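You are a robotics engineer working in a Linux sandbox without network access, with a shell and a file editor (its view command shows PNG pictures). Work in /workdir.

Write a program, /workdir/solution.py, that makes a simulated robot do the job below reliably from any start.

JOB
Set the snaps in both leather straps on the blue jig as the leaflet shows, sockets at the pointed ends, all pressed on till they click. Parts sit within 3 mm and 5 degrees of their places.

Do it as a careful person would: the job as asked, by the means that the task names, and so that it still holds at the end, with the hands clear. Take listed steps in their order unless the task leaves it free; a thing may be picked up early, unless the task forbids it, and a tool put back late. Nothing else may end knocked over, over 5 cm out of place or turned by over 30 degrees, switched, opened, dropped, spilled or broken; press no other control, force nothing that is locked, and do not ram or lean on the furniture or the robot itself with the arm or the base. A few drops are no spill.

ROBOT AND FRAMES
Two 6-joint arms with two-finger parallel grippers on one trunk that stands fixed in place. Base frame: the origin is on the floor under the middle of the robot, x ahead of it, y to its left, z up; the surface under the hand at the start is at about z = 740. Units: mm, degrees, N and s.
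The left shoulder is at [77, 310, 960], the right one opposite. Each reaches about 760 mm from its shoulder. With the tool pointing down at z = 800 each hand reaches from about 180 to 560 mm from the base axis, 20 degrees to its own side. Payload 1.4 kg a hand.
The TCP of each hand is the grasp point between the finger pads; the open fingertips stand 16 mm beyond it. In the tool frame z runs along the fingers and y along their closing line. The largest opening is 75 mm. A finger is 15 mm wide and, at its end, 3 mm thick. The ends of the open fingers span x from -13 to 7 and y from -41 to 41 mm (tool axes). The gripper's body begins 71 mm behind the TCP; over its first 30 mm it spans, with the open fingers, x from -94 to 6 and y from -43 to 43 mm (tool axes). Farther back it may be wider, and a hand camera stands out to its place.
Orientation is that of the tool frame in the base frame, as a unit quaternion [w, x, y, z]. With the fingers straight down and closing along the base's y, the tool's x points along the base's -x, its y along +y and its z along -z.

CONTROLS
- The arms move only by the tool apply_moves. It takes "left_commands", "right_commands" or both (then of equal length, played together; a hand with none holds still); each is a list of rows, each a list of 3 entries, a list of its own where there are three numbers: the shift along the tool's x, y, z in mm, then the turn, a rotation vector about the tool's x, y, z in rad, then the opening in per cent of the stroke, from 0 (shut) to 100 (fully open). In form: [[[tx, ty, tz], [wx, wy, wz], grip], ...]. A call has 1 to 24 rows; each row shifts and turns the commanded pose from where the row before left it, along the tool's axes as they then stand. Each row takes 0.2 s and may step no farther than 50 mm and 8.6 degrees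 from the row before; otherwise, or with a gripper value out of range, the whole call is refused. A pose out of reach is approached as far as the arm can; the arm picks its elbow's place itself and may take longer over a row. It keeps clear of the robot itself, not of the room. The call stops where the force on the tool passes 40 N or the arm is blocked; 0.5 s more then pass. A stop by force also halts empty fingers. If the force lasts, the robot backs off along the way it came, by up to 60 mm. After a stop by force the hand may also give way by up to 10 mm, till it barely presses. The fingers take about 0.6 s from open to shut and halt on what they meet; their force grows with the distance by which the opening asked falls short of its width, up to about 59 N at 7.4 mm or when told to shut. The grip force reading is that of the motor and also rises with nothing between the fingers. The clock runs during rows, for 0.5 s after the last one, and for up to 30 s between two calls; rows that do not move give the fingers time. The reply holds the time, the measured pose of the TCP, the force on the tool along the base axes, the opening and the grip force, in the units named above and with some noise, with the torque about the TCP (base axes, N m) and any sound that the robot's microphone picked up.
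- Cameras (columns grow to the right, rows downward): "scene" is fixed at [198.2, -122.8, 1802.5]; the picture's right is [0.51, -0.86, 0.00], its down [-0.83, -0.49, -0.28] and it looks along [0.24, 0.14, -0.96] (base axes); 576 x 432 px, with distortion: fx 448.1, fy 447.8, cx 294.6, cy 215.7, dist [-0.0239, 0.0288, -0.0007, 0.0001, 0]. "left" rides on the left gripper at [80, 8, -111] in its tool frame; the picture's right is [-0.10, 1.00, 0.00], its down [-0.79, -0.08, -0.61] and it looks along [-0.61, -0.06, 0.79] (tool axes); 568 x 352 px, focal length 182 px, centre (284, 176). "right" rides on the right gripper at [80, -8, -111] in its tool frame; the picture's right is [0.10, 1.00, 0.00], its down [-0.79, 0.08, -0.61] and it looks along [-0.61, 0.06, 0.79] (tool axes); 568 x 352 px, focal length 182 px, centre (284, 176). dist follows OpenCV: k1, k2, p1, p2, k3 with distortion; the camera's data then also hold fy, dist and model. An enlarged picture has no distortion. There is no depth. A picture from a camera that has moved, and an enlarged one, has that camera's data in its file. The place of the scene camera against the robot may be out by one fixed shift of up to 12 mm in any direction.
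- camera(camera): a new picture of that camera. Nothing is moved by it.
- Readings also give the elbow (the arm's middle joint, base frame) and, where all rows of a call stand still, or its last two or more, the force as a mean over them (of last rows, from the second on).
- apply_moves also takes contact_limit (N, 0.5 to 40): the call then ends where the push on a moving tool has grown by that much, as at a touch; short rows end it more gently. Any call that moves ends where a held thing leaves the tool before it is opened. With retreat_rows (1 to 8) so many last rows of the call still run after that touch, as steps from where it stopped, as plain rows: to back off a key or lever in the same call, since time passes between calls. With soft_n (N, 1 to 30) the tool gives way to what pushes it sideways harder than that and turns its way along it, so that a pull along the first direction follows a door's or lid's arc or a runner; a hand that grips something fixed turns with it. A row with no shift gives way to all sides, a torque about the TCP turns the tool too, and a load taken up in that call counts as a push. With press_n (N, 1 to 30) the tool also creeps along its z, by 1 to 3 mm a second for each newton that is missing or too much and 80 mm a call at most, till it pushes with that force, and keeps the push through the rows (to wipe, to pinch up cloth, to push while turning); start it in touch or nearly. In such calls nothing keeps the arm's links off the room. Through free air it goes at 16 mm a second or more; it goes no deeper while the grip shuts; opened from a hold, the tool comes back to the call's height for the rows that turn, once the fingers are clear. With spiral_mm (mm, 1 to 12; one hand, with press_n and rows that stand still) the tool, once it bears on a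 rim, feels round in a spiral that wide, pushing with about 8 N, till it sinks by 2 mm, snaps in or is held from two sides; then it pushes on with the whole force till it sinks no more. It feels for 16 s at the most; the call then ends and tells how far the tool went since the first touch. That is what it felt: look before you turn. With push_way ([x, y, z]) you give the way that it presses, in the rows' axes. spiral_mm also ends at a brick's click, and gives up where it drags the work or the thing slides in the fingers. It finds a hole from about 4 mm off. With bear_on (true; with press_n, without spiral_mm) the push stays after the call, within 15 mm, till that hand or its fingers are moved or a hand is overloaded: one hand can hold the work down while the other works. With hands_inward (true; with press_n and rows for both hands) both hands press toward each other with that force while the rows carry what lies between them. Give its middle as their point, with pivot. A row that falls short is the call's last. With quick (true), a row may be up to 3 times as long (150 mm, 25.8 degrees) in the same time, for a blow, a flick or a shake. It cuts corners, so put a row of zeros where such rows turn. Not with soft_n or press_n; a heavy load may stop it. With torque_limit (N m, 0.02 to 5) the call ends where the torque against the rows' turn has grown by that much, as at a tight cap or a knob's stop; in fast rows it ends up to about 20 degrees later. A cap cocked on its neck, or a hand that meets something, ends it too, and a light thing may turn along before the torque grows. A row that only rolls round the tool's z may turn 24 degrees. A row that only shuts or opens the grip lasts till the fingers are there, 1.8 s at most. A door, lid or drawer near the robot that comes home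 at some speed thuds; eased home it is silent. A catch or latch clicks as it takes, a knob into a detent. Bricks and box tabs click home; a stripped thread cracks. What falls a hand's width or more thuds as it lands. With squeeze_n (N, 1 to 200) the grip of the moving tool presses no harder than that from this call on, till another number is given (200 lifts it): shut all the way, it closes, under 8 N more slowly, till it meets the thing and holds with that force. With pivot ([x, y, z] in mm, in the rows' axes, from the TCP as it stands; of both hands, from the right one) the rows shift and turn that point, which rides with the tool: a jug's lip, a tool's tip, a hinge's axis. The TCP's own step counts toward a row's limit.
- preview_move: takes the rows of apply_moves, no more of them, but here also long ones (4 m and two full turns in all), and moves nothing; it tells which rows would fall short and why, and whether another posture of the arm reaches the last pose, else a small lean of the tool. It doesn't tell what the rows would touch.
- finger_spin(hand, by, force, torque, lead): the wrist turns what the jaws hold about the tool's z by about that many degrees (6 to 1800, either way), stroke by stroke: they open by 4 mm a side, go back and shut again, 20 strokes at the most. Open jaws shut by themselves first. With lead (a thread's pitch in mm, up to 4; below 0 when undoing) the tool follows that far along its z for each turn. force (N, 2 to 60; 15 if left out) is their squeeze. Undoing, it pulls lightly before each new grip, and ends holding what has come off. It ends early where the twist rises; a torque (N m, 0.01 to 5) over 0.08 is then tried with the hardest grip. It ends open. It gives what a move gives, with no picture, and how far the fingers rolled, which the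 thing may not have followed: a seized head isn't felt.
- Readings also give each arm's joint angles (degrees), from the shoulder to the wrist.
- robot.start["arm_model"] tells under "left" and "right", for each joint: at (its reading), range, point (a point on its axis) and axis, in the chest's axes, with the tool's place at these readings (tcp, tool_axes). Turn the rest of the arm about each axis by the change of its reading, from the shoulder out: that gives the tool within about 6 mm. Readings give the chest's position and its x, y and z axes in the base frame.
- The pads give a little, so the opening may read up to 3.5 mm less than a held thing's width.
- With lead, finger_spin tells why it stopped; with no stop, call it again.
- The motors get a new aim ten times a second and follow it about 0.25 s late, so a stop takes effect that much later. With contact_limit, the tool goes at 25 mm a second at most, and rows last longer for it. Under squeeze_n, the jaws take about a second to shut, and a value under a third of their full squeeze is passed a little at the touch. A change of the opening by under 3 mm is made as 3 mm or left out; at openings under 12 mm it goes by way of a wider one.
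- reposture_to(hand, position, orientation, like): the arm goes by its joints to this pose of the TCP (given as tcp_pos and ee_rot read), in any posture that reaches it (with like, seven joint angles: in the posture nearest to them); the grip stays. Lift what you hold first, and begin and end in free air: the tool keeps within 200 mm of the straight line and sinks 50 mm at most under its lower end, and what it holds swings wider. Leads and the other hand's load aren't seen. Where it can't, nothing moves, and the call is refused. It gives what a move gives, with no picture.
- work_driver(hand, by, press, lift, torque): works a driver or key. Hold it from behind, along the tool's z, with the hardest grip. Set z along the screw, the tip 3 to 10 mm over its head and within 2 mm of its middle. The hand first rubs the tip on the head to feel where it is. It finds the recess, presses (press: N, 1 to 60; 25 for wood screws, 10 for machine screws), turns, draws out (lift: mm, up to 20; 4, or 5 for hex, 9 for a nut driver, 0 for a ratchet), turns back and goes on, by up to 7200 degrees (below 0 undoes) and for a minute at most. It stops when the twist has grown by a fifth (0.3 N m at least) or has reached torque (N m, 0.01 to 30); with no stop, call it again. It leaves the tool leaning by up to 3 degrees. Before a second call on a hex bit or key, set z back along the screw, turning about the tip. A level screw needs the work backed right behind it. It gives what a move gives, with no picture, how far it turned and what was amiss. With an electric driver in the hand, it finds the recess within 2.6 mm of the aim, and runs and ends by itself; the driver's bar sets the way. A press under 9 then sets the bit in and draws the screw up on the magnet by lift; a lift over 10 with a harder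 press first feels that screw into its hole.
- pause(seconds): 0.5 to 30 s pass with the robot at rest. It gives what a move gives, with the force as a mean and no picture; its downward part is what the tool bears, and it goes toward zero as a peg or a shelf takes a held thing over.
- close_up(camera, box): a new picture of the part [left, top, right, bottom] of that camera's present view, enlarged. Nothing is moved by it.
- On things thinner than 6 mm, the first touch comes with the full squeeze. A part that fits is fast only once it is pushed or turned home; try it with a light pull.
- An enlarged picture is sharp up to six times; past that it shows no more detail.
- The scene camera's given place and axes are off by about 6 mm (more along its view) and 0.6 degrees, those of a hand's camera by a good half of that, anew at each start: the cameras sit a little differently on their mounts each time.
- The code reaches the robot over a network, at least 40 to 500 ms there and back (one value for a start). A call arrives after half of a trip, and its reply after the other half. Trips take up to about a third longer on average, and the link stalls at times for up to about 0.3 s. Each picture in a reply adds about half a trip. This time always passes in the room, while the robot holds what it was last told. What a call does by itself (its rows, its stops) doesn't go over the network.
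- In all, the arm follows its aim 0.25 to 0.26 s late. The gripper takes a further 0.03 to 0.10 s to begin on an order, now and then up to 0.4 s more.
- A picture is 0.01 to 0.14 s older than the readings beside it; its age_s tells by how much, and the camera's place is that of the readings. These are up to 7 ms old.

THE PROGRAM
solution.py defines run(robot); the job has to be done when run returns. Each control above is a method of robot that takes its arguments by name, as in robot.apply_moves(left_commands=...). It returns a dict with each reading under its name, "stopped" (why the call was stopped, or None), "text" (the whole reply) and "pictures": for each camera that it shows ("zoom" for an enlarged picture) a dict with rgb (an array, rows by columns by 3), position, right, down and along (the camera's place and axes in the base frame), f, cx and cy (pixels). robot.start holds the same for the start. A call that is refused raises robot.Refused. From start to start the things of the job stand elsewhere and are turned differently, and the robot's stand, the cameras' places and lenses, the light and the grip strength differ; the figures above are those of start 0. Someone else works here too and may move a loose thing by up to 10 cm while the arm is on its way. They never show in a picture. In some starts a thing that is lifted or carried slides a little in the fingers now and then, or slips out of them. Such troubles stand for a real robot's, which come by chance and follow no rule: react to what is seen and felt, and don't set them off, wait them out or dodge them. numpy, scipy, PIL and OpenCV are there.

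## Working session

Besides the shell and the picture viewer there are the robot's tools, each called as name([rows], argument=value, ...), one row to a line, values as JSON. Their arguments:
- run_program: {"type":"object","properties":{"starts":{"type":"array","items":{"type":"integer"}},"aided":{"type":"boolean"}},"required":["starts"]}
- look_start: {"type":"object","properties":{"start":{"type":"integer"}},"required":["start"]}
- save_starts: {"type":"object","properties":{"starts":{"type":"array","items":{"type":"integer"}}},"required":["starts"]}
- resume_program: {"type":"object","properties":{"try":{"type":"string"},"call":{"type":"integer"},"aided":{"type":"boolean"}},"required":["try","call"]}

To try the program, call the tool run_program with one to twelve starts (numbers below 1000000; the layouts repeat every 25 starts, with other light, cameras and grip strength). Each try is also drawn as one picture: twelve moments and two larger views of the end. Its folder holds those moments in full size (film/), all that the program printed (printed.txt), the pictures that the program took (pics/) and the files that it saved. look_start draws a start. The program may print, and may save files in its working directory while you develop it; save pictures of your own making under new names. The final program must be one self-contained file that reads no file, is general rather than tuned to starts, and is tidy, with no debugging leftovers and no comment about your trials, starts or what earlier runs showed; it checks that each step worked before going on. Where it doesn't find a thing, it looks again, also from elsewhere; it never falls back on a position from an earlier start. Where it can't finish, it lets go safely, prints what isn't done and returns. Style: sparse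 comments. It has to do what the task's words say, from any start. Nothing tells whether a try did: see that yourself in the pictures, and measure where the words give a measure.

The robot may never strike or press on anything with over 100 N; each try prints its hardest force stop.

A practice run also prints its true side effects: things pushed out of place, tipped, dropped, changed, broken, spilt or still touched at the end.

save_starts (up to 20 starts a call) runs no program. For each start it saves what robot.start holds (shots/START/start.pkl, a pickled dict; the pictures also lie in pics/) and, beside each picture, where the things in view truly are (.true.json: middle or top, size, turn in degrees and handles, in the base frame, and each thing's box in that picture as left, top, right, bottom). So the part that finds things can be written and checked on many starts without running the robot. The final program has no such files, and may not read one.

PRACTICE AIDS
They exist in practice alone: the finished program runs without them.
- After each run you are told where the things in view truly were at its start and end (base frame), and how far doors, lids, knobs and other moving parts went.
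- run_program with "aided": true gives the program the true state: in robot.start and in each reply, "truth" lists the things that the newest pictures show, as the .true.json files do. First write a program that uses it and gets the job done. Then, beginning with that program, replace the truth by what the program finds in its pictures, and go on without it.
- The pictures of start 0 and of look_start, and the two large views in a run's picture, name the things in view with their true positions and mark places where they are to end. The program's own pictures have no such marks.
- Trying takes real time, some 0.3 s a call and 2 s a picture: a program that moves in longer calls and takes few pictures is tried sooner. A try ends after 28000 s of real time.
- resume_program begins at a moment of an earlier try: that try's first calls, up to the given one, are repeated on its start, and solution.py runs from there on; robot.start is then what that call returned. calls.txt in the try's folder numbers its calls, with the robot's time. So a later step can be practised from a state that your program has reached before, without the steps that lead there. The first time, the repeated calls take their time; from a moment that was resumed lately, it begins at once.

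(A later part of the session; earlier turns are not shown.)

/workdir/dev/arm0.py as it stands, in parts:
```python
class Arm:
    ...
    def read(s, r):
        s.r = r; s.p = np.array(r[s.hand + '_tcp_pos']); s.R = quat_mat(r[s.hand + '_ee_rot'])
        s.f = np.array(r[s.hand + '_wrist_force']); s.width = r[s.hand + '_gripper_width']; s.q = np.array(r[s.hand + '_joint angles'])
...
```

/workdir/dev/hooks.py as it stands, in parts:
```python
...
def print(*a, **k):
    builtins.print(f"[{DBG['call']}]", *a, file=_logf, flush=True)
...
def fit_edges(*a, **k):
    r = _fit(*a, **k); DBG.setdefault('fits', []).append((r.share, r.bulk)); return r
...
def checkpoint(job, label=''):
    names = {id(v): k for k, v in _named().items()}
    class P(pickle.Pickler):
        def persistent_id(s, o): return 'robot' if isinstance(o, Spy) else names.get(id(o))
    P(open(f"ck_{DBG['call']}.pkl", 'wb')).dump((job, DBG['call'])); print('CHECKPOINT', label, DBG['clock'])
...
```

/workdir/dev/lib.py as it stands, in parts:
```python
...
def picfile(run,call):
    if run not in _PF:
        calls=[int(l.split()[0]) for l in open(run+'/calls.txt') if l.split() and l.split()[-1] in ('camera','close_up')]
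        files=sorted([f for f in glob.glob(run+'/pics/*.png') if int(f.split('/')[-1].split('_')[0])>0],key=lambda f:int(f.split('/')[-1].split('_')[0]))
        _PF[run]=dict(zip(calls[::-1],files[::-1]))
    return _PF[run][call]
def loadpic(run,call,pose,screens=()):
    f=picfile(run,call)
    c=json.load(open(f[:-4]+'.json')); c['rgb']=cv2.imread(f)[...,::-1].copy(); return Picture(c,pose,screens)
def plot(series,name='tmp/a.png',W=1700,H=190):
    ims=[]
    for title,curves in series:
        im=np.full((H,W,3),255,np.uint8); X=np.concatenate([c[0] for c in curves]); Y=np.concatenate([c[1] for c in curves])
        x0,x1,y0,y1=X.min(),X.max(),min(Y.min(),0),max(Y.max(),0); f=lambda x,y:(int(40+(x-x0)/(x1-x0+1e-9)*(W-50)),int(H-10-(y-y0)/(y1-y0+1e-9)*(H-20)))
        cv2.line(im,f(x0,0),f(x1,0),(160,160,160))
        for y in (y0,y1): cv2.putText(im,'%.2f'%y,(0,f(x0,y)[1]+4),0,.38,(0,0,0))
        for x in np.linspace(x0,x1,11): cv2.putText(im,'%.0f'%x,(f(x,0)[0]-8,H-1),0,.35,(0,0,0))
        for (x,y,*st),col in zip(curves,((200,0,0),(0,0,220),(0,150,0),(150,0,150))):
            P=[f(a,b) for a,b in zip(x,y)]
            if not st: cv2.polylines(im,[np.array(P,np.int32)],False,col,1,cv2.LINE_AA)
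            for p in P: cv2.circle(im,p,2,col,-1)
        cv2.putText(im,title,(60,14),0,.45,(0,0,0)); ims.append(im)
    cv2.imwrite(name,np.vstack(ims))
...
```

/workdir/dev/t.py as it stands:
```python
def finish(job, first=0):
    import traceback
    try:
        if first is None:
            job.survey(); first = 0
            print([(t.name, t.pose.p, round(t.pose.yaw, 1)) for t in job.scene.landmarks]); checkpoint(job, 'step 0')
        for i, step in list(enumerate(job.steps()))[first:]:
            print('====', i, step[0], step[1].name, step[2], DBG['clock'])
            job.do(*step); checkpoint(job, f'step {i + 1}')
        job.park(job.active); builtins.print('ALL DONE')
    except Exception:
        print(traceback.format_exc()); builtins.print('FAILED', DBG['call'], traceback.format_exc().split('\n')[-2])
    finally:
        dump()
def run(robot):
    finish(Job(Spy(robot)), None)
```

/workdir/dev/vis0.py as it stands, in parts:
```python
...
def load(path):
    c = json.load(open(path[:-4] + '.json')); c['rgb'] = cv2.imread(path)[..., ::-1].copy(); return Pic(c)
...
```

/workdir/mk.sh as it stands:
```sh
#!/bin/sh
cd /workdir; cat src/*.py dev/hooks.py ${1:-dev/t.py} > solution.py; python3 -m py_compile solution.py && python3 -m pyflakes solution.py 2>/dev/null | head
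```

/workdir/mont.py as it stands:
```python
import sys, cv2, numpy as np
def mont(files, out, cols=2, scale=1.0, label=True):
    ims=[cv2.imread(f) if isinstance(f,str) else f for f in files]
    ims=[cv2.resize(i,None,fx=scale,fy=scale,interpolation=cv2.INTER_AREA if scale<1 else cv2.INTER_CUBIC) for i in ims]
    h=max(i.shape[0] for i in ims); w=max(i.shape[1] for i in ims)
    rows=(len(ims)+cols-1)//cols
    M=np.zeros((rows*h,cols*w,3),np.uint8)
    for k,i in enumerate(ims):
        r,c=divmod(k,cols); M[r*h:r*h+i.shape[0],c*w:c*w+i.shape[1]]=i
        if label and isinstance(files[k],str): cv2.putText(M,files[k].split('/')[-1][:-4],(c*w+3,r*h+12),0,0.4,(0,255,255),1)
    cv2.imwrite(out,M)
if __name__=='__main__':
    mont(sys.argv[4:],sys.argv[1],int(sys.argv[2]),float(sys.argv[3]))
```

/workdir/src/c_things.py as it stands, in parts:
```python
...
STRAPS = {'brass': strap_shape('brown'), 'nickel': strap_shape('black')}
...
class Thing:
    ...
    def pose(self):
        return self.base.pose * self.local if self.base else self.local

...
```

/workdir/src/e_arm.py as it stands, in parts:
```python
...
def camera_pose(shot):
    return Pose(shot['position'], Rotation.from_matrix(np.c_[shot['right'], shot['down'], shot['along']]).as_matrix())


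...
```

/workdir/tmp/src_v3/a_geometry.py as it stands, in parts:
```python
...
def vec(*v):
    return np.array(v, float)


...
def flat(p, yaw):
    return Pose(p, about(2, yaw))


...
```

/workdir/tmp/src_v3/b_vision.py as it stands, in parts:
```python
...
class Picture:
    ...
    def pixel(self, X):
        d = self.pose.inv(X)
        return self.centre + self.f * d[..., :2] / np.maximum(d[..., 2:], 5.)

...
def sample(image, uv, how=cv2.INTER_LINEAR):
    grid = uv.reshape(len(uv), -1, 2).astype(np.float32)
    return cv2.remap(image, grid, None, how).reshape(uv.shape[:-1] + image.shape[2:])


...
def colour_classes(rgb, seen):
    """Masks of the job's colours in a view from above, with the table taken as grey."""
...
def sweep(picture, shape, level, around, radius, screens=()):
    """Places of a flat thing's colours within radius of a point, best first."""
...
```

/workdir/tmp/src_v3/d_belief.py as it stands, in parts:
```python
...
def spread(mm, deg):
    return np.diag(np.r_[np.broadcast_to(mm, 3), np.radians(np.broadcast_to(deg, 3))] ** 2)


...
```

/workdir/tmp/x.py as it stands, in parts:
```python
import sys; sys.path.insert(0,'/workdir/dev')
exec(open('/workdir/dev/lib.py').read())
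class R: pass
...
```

run_program(starts=[4,9,3,6,8,10,11,13,14,16], aided=true)

```text
start 4: the program ran to its end; ended at 61 s after 38 calls; force stops 0; side effects: none; picture: runs/027_start4/film.png
truly, at the start (base frame, mm): snap jig middle [425.0, 28.0, 751.0], turned 11.0 degrees; brass snap cap middle [423.0, 439.0, 767.0], turned -80.0 degrees; brass snap cap middle [431.0, 390.0, 767.0], turned -80.0 degrees; brass snap cap middle [440.0, 340.0, 767.0], turned -80.0 degrees; brass snap cap middle [448.0, 291.0, 767.0], turned -80.0 degrees; brown leather strap middle [622.0, 92.0, 756.0], turned -93.0 degrees; nickel snap cap middle [562.0, -168.0, 767.0], turned -79.0 degrees; nickel snap cap middle [572.0, -217.0, 767.0], turned -79.0 degrees; nickel snap cap middle [581.0, -266.0, 767.0], turned -79.0 degrees; nickel snap cap middle [591.0, -315.0, 767.0], turned -79.0 degrees; black leather strap middle [686.0, 88.0, 756.0], turned -93.0 degrees; brass snap socket middle [491.0, 349.0, 763.0], turned -80.0 degrees; brass snap socket middle [474.0, 448.0, 763.0], turned -80.0 degrees; brass snap stud middle [499.0, 300.0, 764.0], turned -80.0 degrees; brass snap stud middle [482.0, 398.0, 764.0], turned -80.0 degrees; nickel snap socket middle [632.0, -256.0, 763.0], turned -79.0 degrees
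truly, at the end (base frame, mm): snap jig middle [425.0, 28.0, 751.0], turned 11.0 degrees; brass snap cap middle [423.0, 439.0, 767.0], turned -80.0 degrees; brass snap cap middle [431.0, 390.0, 767.0], turned -80.0 degrees; brass snap cap middle [440.0, 340.0, 767.0], turned -80.0 degrees; brass snap cap middle [448.0, 291.0, 767.0], turned -80.0 degrees; brown leather strap middle [622.0, 92.0, 756.0], turned -93.0 degrees; nickel snap cap middle [562.0, -168.0, 767.0], turned -79.0 degrees; nickel snap cap middle [572.0, -217.0, 767.0], turned -79.0 degrees; nickel snap cap middle [581.0, -266.0, 767.0], turned -79.0 degrees; nickel snap cap middle [591.0, -315.0, 767.0], turned -79.0 degrees; black leather strap middle [686.0, 88.0, 756.0], turned -93.0 degrees; brass snap socket middle [491.0, 349.0, 763.0], turned -80.0 degrees; brass snap socket middle [474.0, 448.0, 763.0], turned -80.0 degrees; brass snap stud middle [499.0, 300.0, 764.0], turned -80.0 degrees; brass snap stud middle [482.0, 398.0, 764.0], turned -80.0 degrees; nickel snap socket middle [632.0, -256.0, 763.0], turned -79.0 degrees
FAILED 38 <run_path>.Trouble: the straps are not found

start 9: the program ran to its end; ended at 1881 s after 1313 calls; force stops 0; side effects: none; picture: runs/027_start9/film.png
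truly, at the start (base frame, mm): snap jig middle [511.0, 50.0, 751.0], turned -90.0 degrees; brass snap cap middle [549.0, 429.0, 767.0], turned -115.0 degrees; brass snap cap middle [528.0, 383.0, 767.0], turned -115.0 degrees; brass snap cap middle [507.0, 338.0, 767.0], turned -115.0 degrees; brass snap cap middle [487.0, 292.0, 767.0], turned -115.0 degrees; brown leather strap middle [625.0, 78.0, 756.0], turned -95.0 degrees; nickel snap cap middle [516.0, -205.0, 767.0], turned -70.0 degrees; nickel snap cap middle [534.0, -252.0, 767.0], turned -70.0 degrees; nickel snap cap middle [551.0, -299.0, 767.0], turned -70.0 degrees; nickel snap cap middle [568.0, -345.0, 767.0], turned -70.0 degrees; black leather strap middle [689.0, 73.0, 756.0], turned -95.0 degrees; brass snap socket middle [555.0, 316.0, 763.0], turned -115.0 degrees; brass snap socket middle [596.0, 407.0, 763.0], turned -115.0 degrees; brass snap stud middle [534.0, 271.0, 764.0], turned -115.0 degrees; brass snap stud middle [575.0, 362.0, 764.0], turned -115.0 degrees; nickel snap socket middle [600.0, -280.0, 763.0], turned -70.0 degrees
truly, at the end (base frame, mm): snap jig middle [511.0, 50.0, 751.0], turned -90.0 degrees; brass snap cap middle [535.0, 93.0, 759.0], turned -141.0 degrees; brown leather strap middle [535.0, 59.0, 758.0], turned -90.0 degrees; nickel snap cap middle [481.0, 7.0, 759.0], turned -43.0 degrees; nickel snap cap middle [480.0, -35.0, 759.0], turned -38.0 degrees; black leather strap middle [480.0, 59.0, 758.0], turned -90.0 degrees; brass snap socket middle [535.0, 135.0, 764.0], turned -133.0 degrees; brass snap socket middle [535.0, 93.0, 764.0], turned -150.0 degrees; brass snap stud middle [536.0, 6.0, 764.0], turned -143.0 degrees; brass snap stud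 middle [536.0, -36.0, 764.0], turned -148.0 degrees; nickel snap socket middle [481.0, 93.0, 764.0], turned -25.0 degrees; nickel snap socket middle [481.0, 135.0, 764.0], turned -33.0 degrees; nickel snap stud middle [480.0, -35.0, 764.0], turned -37.0 degrees; nickel snap stud middle [481.0, 7.0, 764.0], turned -30.0 degrees; brass parts board middle [541.0, 350.0, 752.0], turned -115.0 degrees; nickel parts board middle [568.0, -267.0, 752.0], turned -70.0 degrees
ALL DONE

start 3: the program ran to its end; ended at 1233 s after 790 calls; force stops 0; side effects: none; picture: runs/027_start3/film.png
truly, at the start (base frame, mm): snap jig middle [439.0, 5.0, 751.0], turned -17.0 degrees; brass snap cap middle [497.0, 354.0, 767.0], turned -108.0 degrees; brass snap cap middle [482.0, 306.0, 767.0], turned -108.0 degrees; brass snap cap middle [466.0, 259.0, 767.0], turned -108.0 degrees; brass snap cap middle [451.0, 211.0, 767.0], turned -108.0 degrees; brown leather strap middle [626.0, 4.0, 756.0], turned -90.0 degrees; nickel snap cap middle [474.0, -146.0, 767.0], turned -85.0 degrees; nickel snap cap middle [479.0, -196.0, 767.0], turned -85.0 degrees; nickel snap cap middle [483.0, -245.0, 767.0], turned -85.0 degrees; nickel snap cap middle [487.0, -295.0, 767.0], turned -85.0 degrees; black leather strap middle [690.0, 4.0, 756.0], turned -90.0 degrees; brass snap socket middle [516.0, 243.0, 763.0], turned -108.0 degrees; brass snap socket middle [547.0, 338.0, 763.0], turned -108.0 degrees; brass snap stud middle [501.0, 195.0, 764.0], turned -108.0 degrees; brass snap stud middle [531.0, 290.0, 764.0], turned -108.0 degrees; nickel snap socket middle [535.0, -241.0, 763.0], turned -85.0 degrees
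truly, at the end (base frame, mm): snap jig middle [439.0, 5.0, 751.0], turned -17.0 degrees; brown leather strap middle [438.0, 30.0, 758.0], turned -17.0 degrees; nickel snap cap middle [471.0, -36.0, 759.0], turned -62.0 degrees; nickel snap cap middle [511.0, -48.0, 759.0], turned -56.0 degrees; black leather strap middle [422.0, -22.0, 758.0], turned -17.0 degrees; brass snap socket middle [365.0, 53.0, 764.0], turned -141.0 degrees; brass snap socket middle [405.0, 41.0, 764.0], turned -150.0 degrees; brass snap stud middle [487.0, 14.0, 764.0], turned -128.0 degrees; brass snap stud middle [528.0, 2.0, 764.0], turned -141.0 degrees; nickel snap socket middle [390.0, -11.0, 764.0], turned -50.0 degrees; nickel snap socket middle [349.0, 1.0, 764.0], turned -62.0 degrees; nickel snap stud middle [511.0, -48.0, 764.0], turned -22.0 degrees; nickel snap stud middle [471.0, -36.0, 764.0], turned -81.0 degrees; brass parts board middle [499.0, 275.0, 752.0], turned -108.0 degrees; nickel parts board middle [510.0, -216.0, 752.0], turned -85.0 degrees
ALL DONE

start 6: the program ran to its end; ended at 992 s after 747 calls; force stops 0; side effects: ss nickel top1 is still touched; picture: runs/027_start6/film.png
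truly, at the start (base frame, mm): snap jig middle [489.0, -41.0, 751.0], turned -5.0 degrees; brass snap cap middle [446.0, 217.0, 767.0], turned -52.0 degrees; brass snap cap middle [477.0, 178.0, 767.0], turned -52.0 degrees; brass snap cap middle [508.0, 138.0, 767.0], turned -52.0 degrees; brass snap cap middle [539.0, 99.0, 767.0], turned -52.0 degrees; brown leather strap middle [682.0, -64.0, 756.0], turned -86.0 degrees; nickel snap cap middle [453.0, -242.0, 767.0], turned -83.0 degrees; nickel snap cap middle [459.0, -292.0, 767.0], turned -83.0 degrees; nickel snap cap middle [465.0, -342.0, 767.0], turned -83.0 degrees; nickel snap cap middle [471.0, -391.0, 767.0], turned -83.0 degrees; black leather strap middle [746.0, -60.0, 756.0], turned -86.0 degrees; brass snap socket middle [549.0, 170.0, 763.0], turned -52.0 degrees; brass snap socket middle [487.0, 249.0, 763.0], turned -52.0 degrees; brass snap stud middle [580.0, 131.0, 764.0], turned -52.0 degrees; brass snap stud middle [518.0, 210.0, 764.0], turned -52.0 degrees; nickel snap socket middle [517.0, -335.0, 763.0], turned -83.0 degrees
truly, at the end (base frame, mm): snap jig middle [489.0, -41.0, 751.0], turned -5.0 degrees; brown leather strap middle [482.0, -16.0, 758.0], turned -5.0 degrees; nickel snap cap middle [401.0, -64.0, 759.0], turned -52.0 degrees; nickel snap cap middle [529.0, -75.0, 759.0], turned -49.0 degrees; nickel snap cap middle [571.0, -78.0, 759.0], turned -49.0 degrees; black leather strap middle [476.0, -70.0, 758.0], turned -4.0 degrees; brass snap socket middle [406.0, -10.0, 764.0], turned -76.0 degrees; brass snap socket middle [448.0, -13.0, 764.0], turned -85.0 degrees; brass snap stud middle [534.0, -20.0, 764.0], turned -56.0 degrees; brass snap stud middle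 [576.0, -24.0, 764.0], turned -61.0 degrees; nickel snap socket middle [516.0, -335.0, 763.0], turned -83.0 degrees; nickel snap socket middle [468.0, -49.0, 874.0], turned -60.0 degrees; nickel snap stud middle [523.0, -385.0, 764.0], turned -83.0 degrees; nickel snap stud middle [510.0, -286.0, 764.0], turned -83.0 degrees; brass parts board middle [513.0, 174.0, 752.0], turned -52.0 degrees; strap rest middle [714.0, -66.0, 747.0], turned -86.0 degrees
FAILED 747 <run_path>.Trouble: the right hand does not get to its place

start 8: the program ran to its end; ended at 1431 s after 831 calls; force stops 0; side effects: ss brown strap is still touched; picture: runs/027_start8/film.png
truly, at the start (base frame, mm): snap jig middle [446.0, -71.0, 751.0], turned -6.0 degrees; brass snap cap middle [408.0, 293.0, 767.0], turned -87.0 degrees; brass snap cap middle [411.0, 243.0, 767.0], turned -87.0 degrees; brass snap cap middle [413.0, 193.0, 767.0], turned -87.0 degrees; brass snap cap middle [415.0, 143.0, 767.0], turned -87.0 degrees; brown leather strap middle [626.0, 4.0, 756.0], turned -90.0 degrees; nickel snap cap middle [476.0, -197.0, 767.0], turned -101.0 degrees; nickel snap cap middle [467.0, -246.0, 767.0], turned -101.0 degrees; nickel snap cap middle [457.0, -295.0, 767.0], turned -101.0 degrees; nickel snap cap middle [447.0, -344.0, 767.0], turned -101.0 degrees; black leather strap middle [690.0, 4.0, 756.0], turned -90.0 degrees; brass snap socket middle [465.0, 196.0, 763.0], turned -87.0 degrees; brass snap socket middle [460.0, 296.0, 763.0], turned -87.0 degrees; brass snap stud middle [467.0, 146.0, 764.0], turned -87.0 degrees; brass snap stud middle [463.0, 246.0, 764.0], turned -87.0 degrees; nickel snap socket middle [508.0, -306.0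, 763.0], turned -101.0 degrees
truly, at the end (base frame, mm): snap jig middle [446.0, -71.0, 751.0], turned -6.0 degrees; brass snap cap middle [534.0, -55.0, 759.0], turned -117.0 degrees; brass snap cap middle [492.0, -51.0, 759.0], turned -111.0 degrees; brass snap cap middle [364.0, -38.0, 759.0], turned -111.0 degrees; brown leather strap middle [440.0, -43.0, 774.0], turned -6.0 degrees; nickel snap cap middle [358.0, -93.0, 759.0], turned -81.0 degrees; nickel snap cap middle [400.0, -97.0, 759.0], turned -74.0 degrees; nickel snap cap middle [487.0, -105.0, 759.0], turned -81.0 degrees; nickel snap cap middle [528.0, -110.0, 759.0], turned -77.0 degrees; black leather strap middle [690.0, 4.0, 756.0], turned -90.0 degrees; brass snap socket middle [465.0, 196.0, 763.0], turned -87.0 degrees; brass snap socket middle [460.0, 296.0, 763.0], turned -87.0 degrees; brass snap stud middle [467.0, 146.0, 764.0], turned -87.0 degrees; brass snap stud middle [463.0, 246.0, 764.0], turned -87.0 degrees; nickel snap socket middle [508.0, -306.0, 763.0], turned -101.0 degrees; nickel snap socket middle [527.0, -208.0, 763.0], turned -101.0 degrees
FAILED 831 <run_path>.Trouble: the brown strap does not get onto its posts

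start 10: the program ran to its end; ended at 1390 s after 878 calls; force stops 0; side effects: ss brass top2 is still touched; picture: runs/027_start10/film.png
truly, at the start (base frame, mm): snap jig middle [448.0, -85.0, 751.0], turned 179.0 degrees; brass snap cap middle [507.0, 249.0, 767.0], turned -64.0 degrees; brass snap cap middle [529.0, 204.0, 767.0], turned -64.0 degrees; brass snap cap middle [551.0, 159.0, 767.0], turned -64.0 degrees; brass snap cap middle [573.0, 115.0, 767.0], turned -64.0 degrees; brown leather strap middle [626.0, -96.0, 756.0], turned -90.0 degrees; nickel snap cap middle [500.0, -287.0, 767.0], turned -115.0 degrees; nickel snap cap middle [479.0, -333.0, 767.0], turned -115.0 degrees; nickel snap cap middle [458.0, -378.0, 767.0], turned -115.0 degrees; nickel snap cap middle [437.0, -423.0, 767.0], turned -115.0 degrees; black leather strap middle [690.0, -96.0, 756.0], turned -90.0 degrees; brass snap socket middle [598.0, 182.0, 763.0], turned -64.0 degrees; brass snap socket middle [554.0, 272.0, 763.0], turned -64.0 degrees; brass snap stud middle [620.0, 137.0, 764.0], turned -64.0 degrees; brass snap stud middle [576.0, 227.0, 764.0], turned -64.0 degrees; nickel snap socket middle [505.0, -400.0, 763.0], turned -115.0 degrees
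truly, at the end (base frame, mm): snap jig middle [448.0, -85.0, 751.0], turned 179.0 degrees; brass snap cap middle [362.0, -107.0, 759.0], turned -106.0 degrees; brass snap cap middle [404.0, -107.0, 759.0], turned -106.0 degrees; brass snap cap middle [490.0, -110.0, 759.0], turned -102.0 degrees; brown leather strap middle [455.0, -109.0, 758.0], turned 178.0 degrees; nickel snap cap middle [534.0, -57.0, 759.0], turned -91.0 degrees; nickel snap cap middle [492.0, -56.0, 759.0], turned -79.0 degrees; nickel snap cap middle [406.0, -55.0, 759.0], turned -68.0 degrees; nickel snap cap middle [364.0, -53.0, 759.0], turned -58.0 degrees; black leather strap middle [457.0, -56.0, 758.0], turned 179.0 degrees; brass snap socket middle [532.0, -111.0, 763.0], turned -104.0 degrees; brass snap socket middle [490.0, -110.0, 763.0], turned -109.0 degrees; brass snap stud middle [409.0, -116.0, 767.0], turned -119.0 degrees; brass snap stud middle [576.0, 227.0, 764.0], turned -64.0 degrees; nickel snap socket middle [505.0, -400.0, 763.0], turned -115.0 degrees; nickel snap socket middle [547.0, -309.0, 763.0], turned -115.0 degrees
FAILED 878 <run_path>.Trouble: the brass stud is not where it was

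start 11: the program ran to its end; ended at 1327 s after 870 calls; force stops 0; side effects: none; picture: runs/027_start11/film.png
truly, at the start (base frame, mm): snap jig middle [477.0, -14.0, 751.0], turned 104.0 degrees; brass snap cap middle [427.0, 357.0, 767.0], turned -69.0 degrees; brass snap cap middle [445.0, 310.0, 767.0], turned -69.0 degrees; brass snap cap middle [462.0, 264.0, 767.0], turned -69.0 degrees; brass snap cap middle [480.0, 217.0, 767.0], turned -69.0 degrees; brown leather strap middle [612.0, -13.0, 756.0], turned -88.0 degrees; nickel snap cap middle [517.0, -259.0, 767.0], turned -69.0 degrees; nickel snap cap middle [535.0, -306.0, 767.0], turned -69.0 degrees; nickel snap cap middle [552.0, -353.0, 767.0], turned -69.0 degrees; nickel snap cap middle [570.0, -400.0, 767.0], turned -69.0 degrees; black leather strap middle [676.0, -11.0, 756.0], turned -88.0 degrees; brass snap socket middle [511.0, 282.0, 763.0], turned -69.0 degrees; brass snap socket middle [476.0, 376.0, 763.0], turned -69.0 degrees; brass snap stud middle [529.0, 235.0, 764.0], turned -69.0 degrees; brass snap stud middle [493.0, 329.0, 764.0], turned -69.0 degrees; nickel snap socket middle [601.0, -335.0, 763.0], turned -69.0 degrees
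truly, at the end (base frame, mm): snap jig middle [477.0, -14.0, 751.0], turned 104.0 degrees; brass snap cap middle [465.0, -62.0, 759.0], turned -104.0 degrees; brass snap cap middle [475.0, -102.0, 759.0], turned -105.0 degrees; brown leather strap middle [457.0, -29.0, 758.0], turned 104.0 degrees; nickel snap cap middle [528.0, -89.0, 759.0], turned -50.0 degrees; nickel snap cap middle [518.0, -48.0, 759.0], turned -32.0 degrees; nickel snap cap middle [496.0, 35.0, 759.0], turned -24.0 degrees; nickel snap cap middle [486.0, 76.0, 759.0], turned -18.0 degrees; black leather strap middle [509.0, -16.0, 758.0], turned 104.0 degrees; brass snap socket middle [475.0, -102.0, 764.0], turned -112.0 degrees; brass snap socket middle [465.0, -62.0, 764.0], turned -113.0 degrees; brass snap stud middle [444.0, 22.0, 764.0], turned -101.0 degrees; brass snap stud middle [433.0, 62.0, 764.0], turned -98.0 degrees; nickel snap socket middle [601.0, -335.0, 763.0], turned -69.0 degrees; nickel snap socket middle [518.0, -95.0, 763.0], turned -45.0 degrees; nickel snap stud middle [619.0, -381.0, 764.0], turned -69.0 degrees
FAILED 870 <run_path>.Trouble: the nickel socket is not where it was

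start 13: the program ran to its end; ended at 396 s after 276 calls; force stops 0; side effects: none; picture: runs/027_start13/film.png
truly, at the start (base frame, mm): snap jig middle [437.0, -40.0, 751.0], turned -128.0 degrees; brass snap cap middle [485.0, 337.0, 767.0], turned -87.0 degrees; brass snap cap middle [488.0, 287.0, 767.0], turned -87.0 degrees; brass snap cap middle [490.0, 237.0, 767.0], turned -87.0 degrees; brass snap cap middle [492.0, 187.0, 767.0], turned -87.0 degrees; brown leather strap middle [613.0, -45.0, 756.0], turned -88.0 degrees; nickel snap cap middle [594.0, -257.0, 767.0], turned -94.0 degrees; nickel snap cap middle [590.0, -307.0, 767.0], turned -94.0 degrees; nickel snap cap middle [586.0, -357.0, 767.0], turned -94.0 degrees; nickel snap cap middle [582.0, -407.0, 767.0], turned -94.0 degrees; black leather strap middle [677.0, -43.0, 756.0], turned -88.0 degrees; brass snap socket middle [542.0, 239.0, 763.0], turned -87.0 degrees; brass snap socket middle [537.0, 339.0, 763.0], turned -87.0 degrees; brass snap stud middle [544.0, 189.0, 764.0], turned -87.0 degrees; brass snap stud middle [539.0, 289.0, 764.0], turned -87.0 degrees; nickel snap socket middle [638.0, -361.0, 763.0], turned -94.0 degrees
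truly, at the end (base frame, mm): snap jig middle [437.0, -40.0, 751.0], turned -128.0 degrees; brass snap cap middle [403.0, -121.0, 759.0], turned -146.0 degrees; brass snap cap middle [429.0, -89.0, 759.0], turned -132.0 degrees; brass snap cap middle [483.0, -21.0, 759.0], turned -113.0 degrees; brass snap cap middle [508.0, 12.0, 759.0], turned -106.0 degrees; brown leather strap middle [613.0, -45.0, 756.0], turned -88.0 degrees; nickel snap cap middle [466.0, 45.0, 759.0], turned -56.0 degrees; nickel snap cap middle [440.0, 12.0, 759.0], turned -55.0 degrees; nickel snap cap middle [387.0, -55.0, 759.0], turned -44.0 degrees; nickel snap cap middle [582.0, -407.0, 767.0], turned -94.0 degrees; black leather strap middle [677.0, -43.0, 756.0], turned -88.0 degrees; brass snap stud middle [544.0, 189.0, 764.0], turned -87.0 degrees; nickel snap socket middle [638.0, -361.0, 763.0], turned -94.0 degrees; nickel snap socket middle [646.0, -262.0, 763.0], turned -94.0 degrees; nickel snap stud middle [634.0, -411.0, 764.0], turned -94.0 degrees; nickel snap stud middle [642.0, -311.0, 764.0], turned -94.0 degrees
FAILED 276 <run_path>.Trouble: the nickel cap has slipped out

start 14: the program ran to its end; ended at 1087 s after 765 calls; force stops 0; side effects: none; picture: runs/027_start14/film.png
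truly, at the start (base frame, mm): snap jig middle [424.0, 2.0, 751.0], turned 178.0 degrees; brass snap cap middle [412.0, 397.0, 767.0], turned -76.0 degrees; brass snap cap middle [424.0, 349.0, 767.0], turned -76.0 degrees; brass snap cap middle [436.0, 300.0, 767.0], turned -76.0 degrees; brass snap cap middle [448.0, 252.0, 767.0], turned -76.0 degrees; brown leather strap middle [629.0, 68.0, 756.0], turned -92.0 degrees; nickel snap cap middle [530.0, -198.0, 767.0], turned -98.0 degrees; nickel snap cap middle [522.0, -247.0, 767.0], turned -98.0 degrees; nickel snap cap middle [515.0, -297.0, 767.0], turned -98.0 degrees; nickel snap cap middle [508.0, -346.0, 767.0], turned -98.0 degrees; black leather strap middle [693.0, 67.0, 756.0], turned -92.0 degrees; brass snap socket middle [486.0, 313.0, 763.0], turned -76.0 degrees; brass snap socket middle [462.0, 410.0, 763.0], turned -76.0 degrees; brass snap stud middle [498.0, 264.0, 764.0], turned -76.0 degrees; brass snap stud middle [474.0, 361.0, 764.0], turned -76.0 degrees; nickel snap socket middle [567.0, -304.0, 763.0], turned -98.0 degrees
truly, at the end (base frame, mm): snap jig middle [424.0, 2.0, 751.0], turned 178.0 degrees; brown leather strap middle [432.0, -22.0, 758.0], turned 178.0 degrees; nickel snap cap middle [510.0, 28.0, 759.0], turned -77.0 degrees; nickel snap cap middle [468.0, 30.0, 759.0], turned -70.0 degrees; nickel snap cap middle [381.0, 33.0, 759.0], turned -47.0 degrees; nickel snap cap middle [340.0, 34.0, 759.0], turned -44.0 degrees; black leather strap middle [434.0, 31.0, 758.0], turned 178.0 degrees; brass snap socket middle [508.0, -25.0, 764.0], turned -108.0 degrees; brass snap socket middle [466.0, -23.0, 764.0], turned -132.0 degrees; brass snap stud middle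 [380.0, -20.0, 764.0], turned -110.0 degrees; brass snap stud middle [338.0, -19.0, 764.0], turned -134.0 degrees; nickel snap socket middle [468.0, 30.0, 764.0], turned -59.0 degrees; nickel snap socket middle [510.0, 28.0, 764.0], turned -76.0 degrees; nickel snap stud middle [340.0, 34.0, 764.0], turned -67.0 degrees; nickel snap stud middle [381.0, 33.0, 764.0], turned -70.0 degrees; brass parts board middle [454.0, 330.0, 752.0], turned -76.0 degrees
ALL DONE

start 16: the program ran to its end; ended at 1061 s after 793 calls; force stops 0; side effects: none; picture: runs/027_start16/film.png
truly, at the start (base frame, mm): snap jig middle [499.0, -37.0, 751.0], turned 7.0 degrees; brass snap cap middle [515.0, 310.0, 767.0], turned -79.0 degrees; brass snap cap middle [524.0, 261.0, 767.0], turned -79.0 degrees; brass snap cap middle [534.0, 212.0, 767.0], turned -79.0 degrees; brass snap cap middle [543.0, 163.0, 767.0], turned -79.0 degrees; brown leather strap middle [676.0, 4.0, 756.0], turned -90.0 degrees; nickel snap cap middle [499.0, -176.0, 767.0], turned -115.0 degrees; nickel snap cap middle [478.0, -222.0, 767.0], turned -115.0 degrees; nickel snap cap middle [457.0, -267.0, 767.0], turned -115.0 degrees; nickel snap cap middle [435.0, -312.0, 767.0], turned -115.0 degrees; black leather strap middle [740.0, 4.0, 756.0], turned -90.0 degrees; brass snap socket middle [585.0, 222.0, 763.0], turned -79.0 degrees; brass snap socket middle [566.0, 320.0, 763.0], turned -79.0 degrees; brass snap stud middle [594.0, 172.0, 764.0], turned -79.0 degrees; brass snap stud middle [575.0, 271.0, 764.0], turned -79.0 degrees; nickel snap socket middle [504.0, -289.0, 763.0], turned -115.0 degrees
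truly, at the end (base frame, mm): snap jig middle [499.0, -37.0, 751.0], turned 7.0 degrees; brass snap cap middle [579.0, -2.0, 759.0], turned -112.0 degrees; brass snap cap middle [538.0, -7.0, 759.0], turned -107.0 degrees; brass snap cap middle [452.0, -18.0, 759.0], turned -109.0 degrees; brass snap cap middle [411.0, -24.0, 759.0], turned -105.0 degrees; brown leather strap middle [676.0, 4.0, 756.0], turned -90.0 degrees; nickel snap cap middle [417.0, -77.0, 759.0], turned -98.0 degrees; nickel snap cap middle [459.0, -72.0, 759.0], turned -109.0 degrees; nickel snap cap middle [545.0, -61.0, 759.0], turned -69.0 degrees; nickel snap cap middle [435.0, -312.0, 767.0], turned -115.0 degrees; black leather strap middle [740.0, 4.0, 756.0], turned -90.0 degrees; brass snap socket middle [585.0, 222.0, 763.0], turned -79.0 degrees; brass snap socket middle [566.0, 320.0, 763.0], turned -79.0 degrees; brass snap stud middle [594.0, 172.0, 764.0], turned -79.0 degrees; brass snap stud middle [575.0, 271.0, 764.0], turned -79.0 degrees; nickel snap socket middle [504.0, -289.0, 763.0], turned -115.0 degrees
FAILED 793 <run_path>.Trouble: the nickel cap does not lie in its pocket
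```

```bash
cd /workdir; tail -8 dev/hooks.py | cat -A | cut -c1-120 | tail -6; for s in 9 3 6 8 10 11 13 14 16; do echo "-- $s"; grep -h "SETBACK\|>>" runs/027_start$s/log.txt | grep -v heard | cut -c1-130 | head -14; done; cat runs/027_start4/log.txt | head -30 | cut -c1-150
```

```text
_measure = Scene.measure$
def measure(self, picture, part, depth, tilt):$
    b = part.pose; slide = _measure(self, picture, part, depth, tilt); w = b.twist_to(part.pose); T = about(2, -bearing(
    print('   measure', part.name, 'slide %.1f' % slide, T @ w[:3], 'tilt %.1f' % np.degrees(T @ w[3:])[1], 'bulk %.2f' 
    return slide$
Scene.measure = measure$
-- 9
[103] SETBACK the board is not where it was
[792] SETBACK the nickel socket has not clicked
[888] SETBACK the nickel socket has not clicked
[983] SETBACK the nickel socket has not clicked
[1097] SETBACK the nickel socket has not clicked
[1177]   >> apply_moves ['stopped in row 8 (right hand): the arm was blocked; the commanded pose is now the measured one']
[1183] SETBACK the nickel stud has not clicked
[1197] SETBACK the nickel stud does not sit in the fingers
[1208] SETBACK the nickel stud does not sit in the fingers
[1222] SETBACK the nickel stud does not sit in the fingers
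-- 3
[319]   >> apply_moves ["left hand out of reach, approached as far as the arm can: row 5 (row 5: the arm would meet the robot's bo
[456] SETBACK the black strap misses its posts
-- 6
[600] SETBACK the jig is not where it was
[617] SETBACK the right hand does not get to its place
[633] SETBACK the right hand does not get to its place
[649] SETBACK the right hand does not get to its place
[665] SETBACK the right hand does not get to its place
[681] SETBACK the jig is not where it was
[698] SETBACK the right hand does not get to its place
[714] SETBACK the jig is not where it was
[731] SETBACK the right hand does not get to its place
[747] SETBACK the right hand does not get to its place
-- 8
[220] SETBACK the nickel cap does not sit in the fingers
[415] SETBACK the brown strap misses its posts
[463] SETBACK the brown strap misses its posts
[514] SETBACK the brown strap misses its posts
[561] SETBACK the brown strap misses its posts
[614] SETBACK the brown strap misses its posts
[667] SETBACK the brown strap misses its posts
[715] SETBACK the brown strap misses its posts
[771] SETBACK the brown strap misses its posts
[831] SETBACK the brown strap misses its posts
-- 10
[644] SETBACK the brass stud is not where it was
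[710] SETBACK the brass stud is not where it was
[737] SETBACK the brass stud is not where it was
[763] SETBACK the brass stud is not where it was
[782] SETBACK the brass stud is not where it was
[798] SETBACK the brass stud is not where it was
[815] SETBACK the brass stud is not where it was
[832] SETBACK the brass stud is not where it was
[853] SETBACK the brass stud is not where it was
[878] SETBACK the brass stud is not where it was
-- 11
[409] SETBACK the black strap is not where it was
[431]   >> apply_moves ["left hand out of reach, approached as far as the arm can: row 5 (row 5: the arm would meet the robot's bo
[447] SETBACK the black strap is not between the fingers
[690] SETBACK the nickel socket has not clicked
[766] SETBACK the nickel socket has not clicked
[808] SETBACK the nickel socket has not clicked
[851] SETBACK the nickel socket has not clicked
[855] SETBACK the nickel socket is not where it was
[858] SETBACK the nickel socket is not where it was
[861] SETBACK the nickel socket is not where it was
[864] SETBACK the nickel socket is not where it was
[867] SETBACK the nickel socket is not where it was
[870] SETBACK the nickel socket is not where it was
-- 13
[276]   >> apply_moves ['stopped in row 6 (right hand): the held thing left the tool; the commanded pose is now the measured one']
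[276] SETBACK the nickel cap has slipped out
-- 14
[305] SETBACK the brown strap is not where it was
[613]   >> apply_moves ['stopped in row 7 (right hand): the arm was blocked; the commanded pose is now the measured one']
-- 16
[211] SETBACK the nickel cap does not sit in the fingers
[280] SETBACK the nickel cap does not lie in its pocket
[346] SETBACK the nickel cap does not lie in its pocket
[419] SETBACK the nickel cap misses its pocket
[468] SETBACK the nickel cap misses its pocket
[504] SETBACK the nickel cap does not lie in its pocket
[570] SETBACK the nickel cap does not lie in its pocket
[640] SETBACK the nickel cap misses its pocket
[701] SETBACK the nickel cap misses its pocket
[761] SETBACK the nickel cap misses its pocket
[793] SETBACK the nickel cap does not lie in its pocket
[17]    reg r jig seek True 0.71/0.82 [26.15 -8.18 -1.41 -0.56  1.32  4.08]
[19]    reg r board seek True 0.98/1.00 [ 0.46  2.66  2.13 -0.09 -0.01  0.18]
[23]    reg l board seek True 0.99/1.00 [ 1.66  0.89  1.06 -0.48 -0.29  0.19]
[26]    reg l jig seek False 0.00/0.00 [0. 0. 0. 0. 0. 0.]
[29]    reg r board seek True 0.97/1.00 [ 0.43 -2.4  -1.07 -0.16  0.03 -0.05]
[32]    reg l jig aside True 0.80/0.94 [ 0.52 -0.91 -0.02  0.13  0.03 -0.4 ]
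[35]    reg r board seek True 0.99/1.00 [-0.08 -0.12  1.02  0.13 -0.02 -0.15]
[38] Traceback (most recent call last):
  File "solution.py", line 1622, in finish
    job.survey(); first = 0
    ~~~~~~~~~~^^
  File "solution.py", line 1086, in survey
    self.find_straps()
    ~~~~~~~~~~~~~~~~^^
  File "solution.py", line 1103, in find_straps
    raise Trouble('the straps are not found')
<run_path>.Trouble: the straps are not found
```

```bash
cd /workdir && python3 - <<'E'
s=open('dev/t.py').read()
a=s.index("    finally:")
s=s[:a]+"""        checkpoint(job, 'failed'); arm = job.active or job.arms[0]
        arm.robot.pause(seconds=2)
        for c in (arm.hand, 'scene'):
            for t in arm.robot.camera(camera=c).get('truth') or []: print('TRUTH', c, t['name'], t['centre'], t['yaw'], t.get('tilt'))
"""+s[a:]
open('dev/t.py','w').write(s)
E
cat > dev/show.py <<'E'
import sys; sys.path.insert(0,'/workdir/dev')
exec(open('/workdir/dev/lib.py').read())
run='runs/'+sys.argv[1]; cols=int(sys.argv[2]); sc=float(sys.argv[3]); ims=[]
for c in sys.argv[4:]:
    im=cv2.imread(picfile(run,int(c))); im=(255*(im/255.)**.8).astype(np.uint8); cv2.putText(im,c,(3,14),0,.5,(0,255,255)); ims.append(im)
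mont(ims,'tmp/a.png',cols,sc)
E
python3 dev/show.py 027_start4 3 1 26 29 32 35 38 17
```

```text
(no output)
```

View /workdir/tmp/a.png

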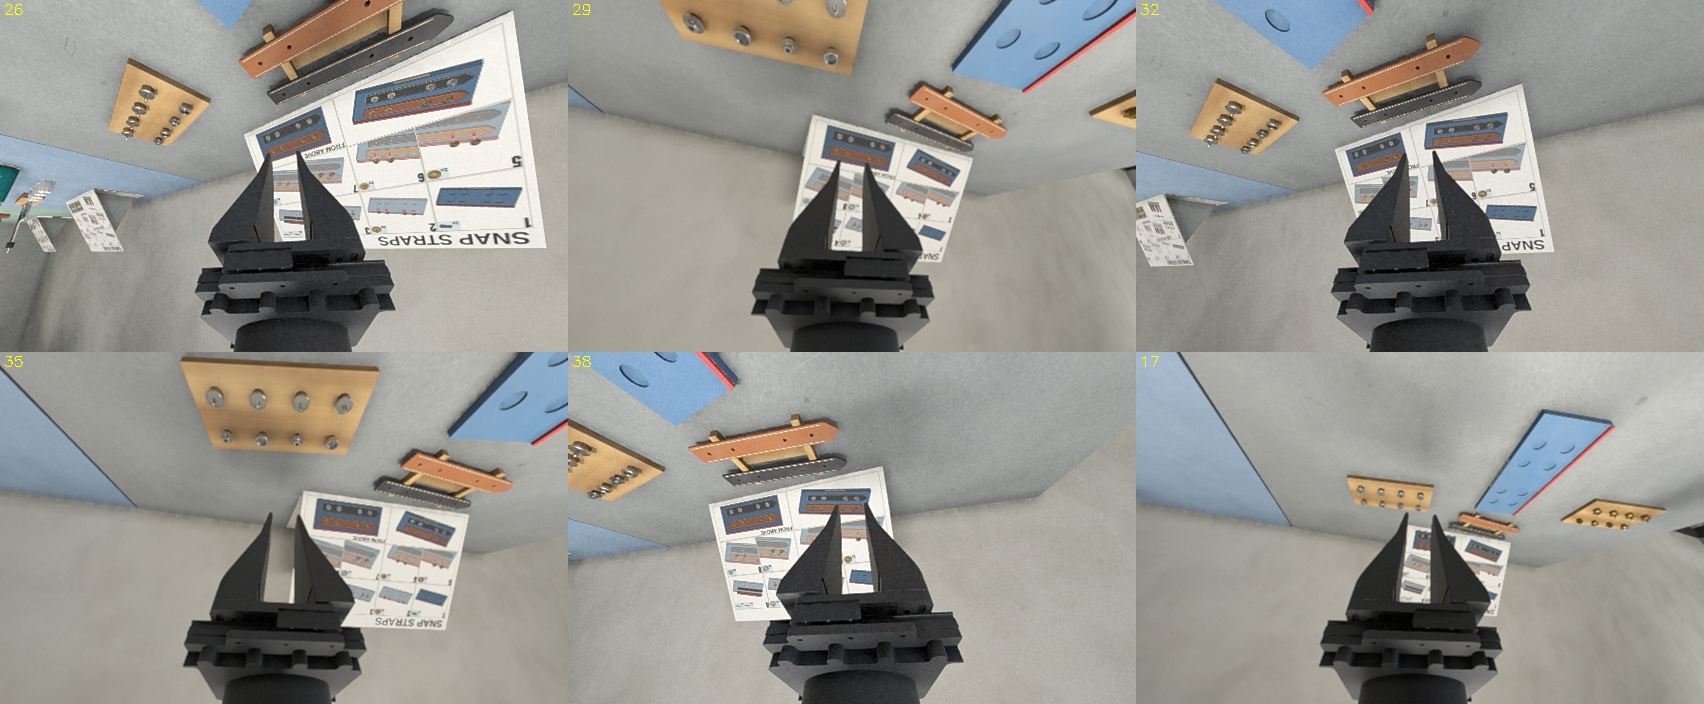

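```bash
cd /workdir && cat > tmp/x.py <<'E'
import sys; sys.path.insert(0,'/workdir/dev')
exec(open('/workdir/dev/lib.py').read())
run='runs/027_start4'; ims=[]
for call in (26,29,32,38):
    f=picfile(run,call); c=json.load(open(f[:-4]+'.json')); pic=loadpic(run,call,camera_pose(c))
    level=757.5
    for m,around,rad in (('brass',vec(660,50,level),220),('nickel',vec(686,88,level),30)):
        sh=STRAPS[m]
        for g in islice(sweep(pic,sh,level,around,rad),3):
            rev=flat((-17.5,0,0),180)
            fs=[fit_edges(pic,sh.edges,s,spread((100,100,3),(1,1,45)),slack=8) for s in (g,g*rev)]
            print(call,m,g.p,g.yaw,[(round(f.share,2),round(f.bulk,2),f.pose.p.round(),round(f.pose.yaw)) for f in fs])
    ticks=np.arange(-100,100)*3; grid=np.dstack([*np.meshgrid(660+ticks,50+ticks),np.full((200,200),level)]); uv=pic.pixel(grid)
    seen=(sample(pic.free,uv,0)>0); rgb=sample(pic.rgb,uv); cl=colour_classes(rgb,seen)
    im=np.zeros((200,200,3),np.uint8)
    for k,col in dict(blue=(255,0,0),red=(0,0,255),wood=(0,255,255),brown=(0,100,200),black=(255,0,255),table=(128,128,128)).items(): im[cl[k]>0]=col
    ims+= [rgb[...,::-1].astype(np.uint8),im]
mont(ims,'tmp/a.png',4,2)
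E
python3 tmp/x.py
```

```text
26 brass [621.   77.  757.5] -90.00000000000001 [(np.float64(0.57), np.float64(0.71), array([618.,  79., 762.]), -89), (np.float64(0.25), np.float64(0.49), array([619.,  95., 760.]), 91)]
26 brass [867.  -88.  757.5] -78.0 [(np.float64(0.27), np.float64(0.43), array([862., -88., 761.]), -81), (np.float64(0.34), np.float64(0.52), array([857., -61., 761.]), 98)]
26 nickel [680.   79.  757.5] -90.00000000000001 [(np.float64(0.94), np.float64(0.98), array([683.,  80., 761.]), -90), (np.float64(0.21), np.float64(0.65), array([682.,  93., 762.]), 92)]
29 brass [648.  119.  757.5] -96.0 [(np.float64(0.29), np.float64(0.37), array([647., 114., 759.]), -95), (np.float64(0.28), np.float64(0.37), array([651., 141., 756.]), 85)]
29 brass [879.  -19.  757.5] -102.00000000000003 [(np.float64(0.2), np.float64(0.31), array([890., -17., 760.]), -94), (np.float64(0.17), np.float64(0.3), array([894.,   3., 758.]), 85)]
29 nickel [713.  118.  757.5] -96.0 [(np.float64(0.39), np.float64(0.74), array([714., 108., 763.]), -95), (np.float64(0.2), np.float64(0.63), array([718., 129., 761.]), 84)]
32 brass [627.   80.  757.5] -90.00000000000001 [(np.float64(0.62), np.float64(0.71), array([627.,  81., 760.]), -90), (np.float64(0.18), np.float64(0.46), array([626.,  98., 760.]), 91)]
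32 brass [870.  -94.  757.5] 96.00000000000001 [(np.float64(0.29), np.float64(0.51), array([867., -96., 761.]), 96), (np.float64(0.36), np.float64(0.52), array([ 871., -108.,  759.]), -81)]
32 nickel [689.   79.  757.5] -90.00000000000001 [(np.float64(0.95), np.float64(0.98), array([691.,  82., 761.]), -90), (np.float64(0.37), np.float64(0.71), array([691.,  99., 761.]), 91)]
38 brass [630.   83.  757.5] -90.00000000000001 [(np.float64(0.59), np.float64(0.68), array([632.,  82., 759.]), -90), (np.float64(0.26), np.float64(0.47), array([632.,  98., 759.]), 91)]
38 brass [ 870.  -115.   757.5] 96.00000000000001 [(np.float64(0.38), np.float64(0.52), array([ 869., -115.,  758.]), 98), (np.float64(0.16), np.float64(0.47), array([ 869., -133.,  759.]), -84)]
38 nickel [695.   82.  757.5] -90.00000000000001 [(np.float64(0.86), np.float64(0.91), array([696.,  83., 761.]), -89), (np.float64(0.33), np.float64(0.65), array([696., 100., 761.]), 90)]
```

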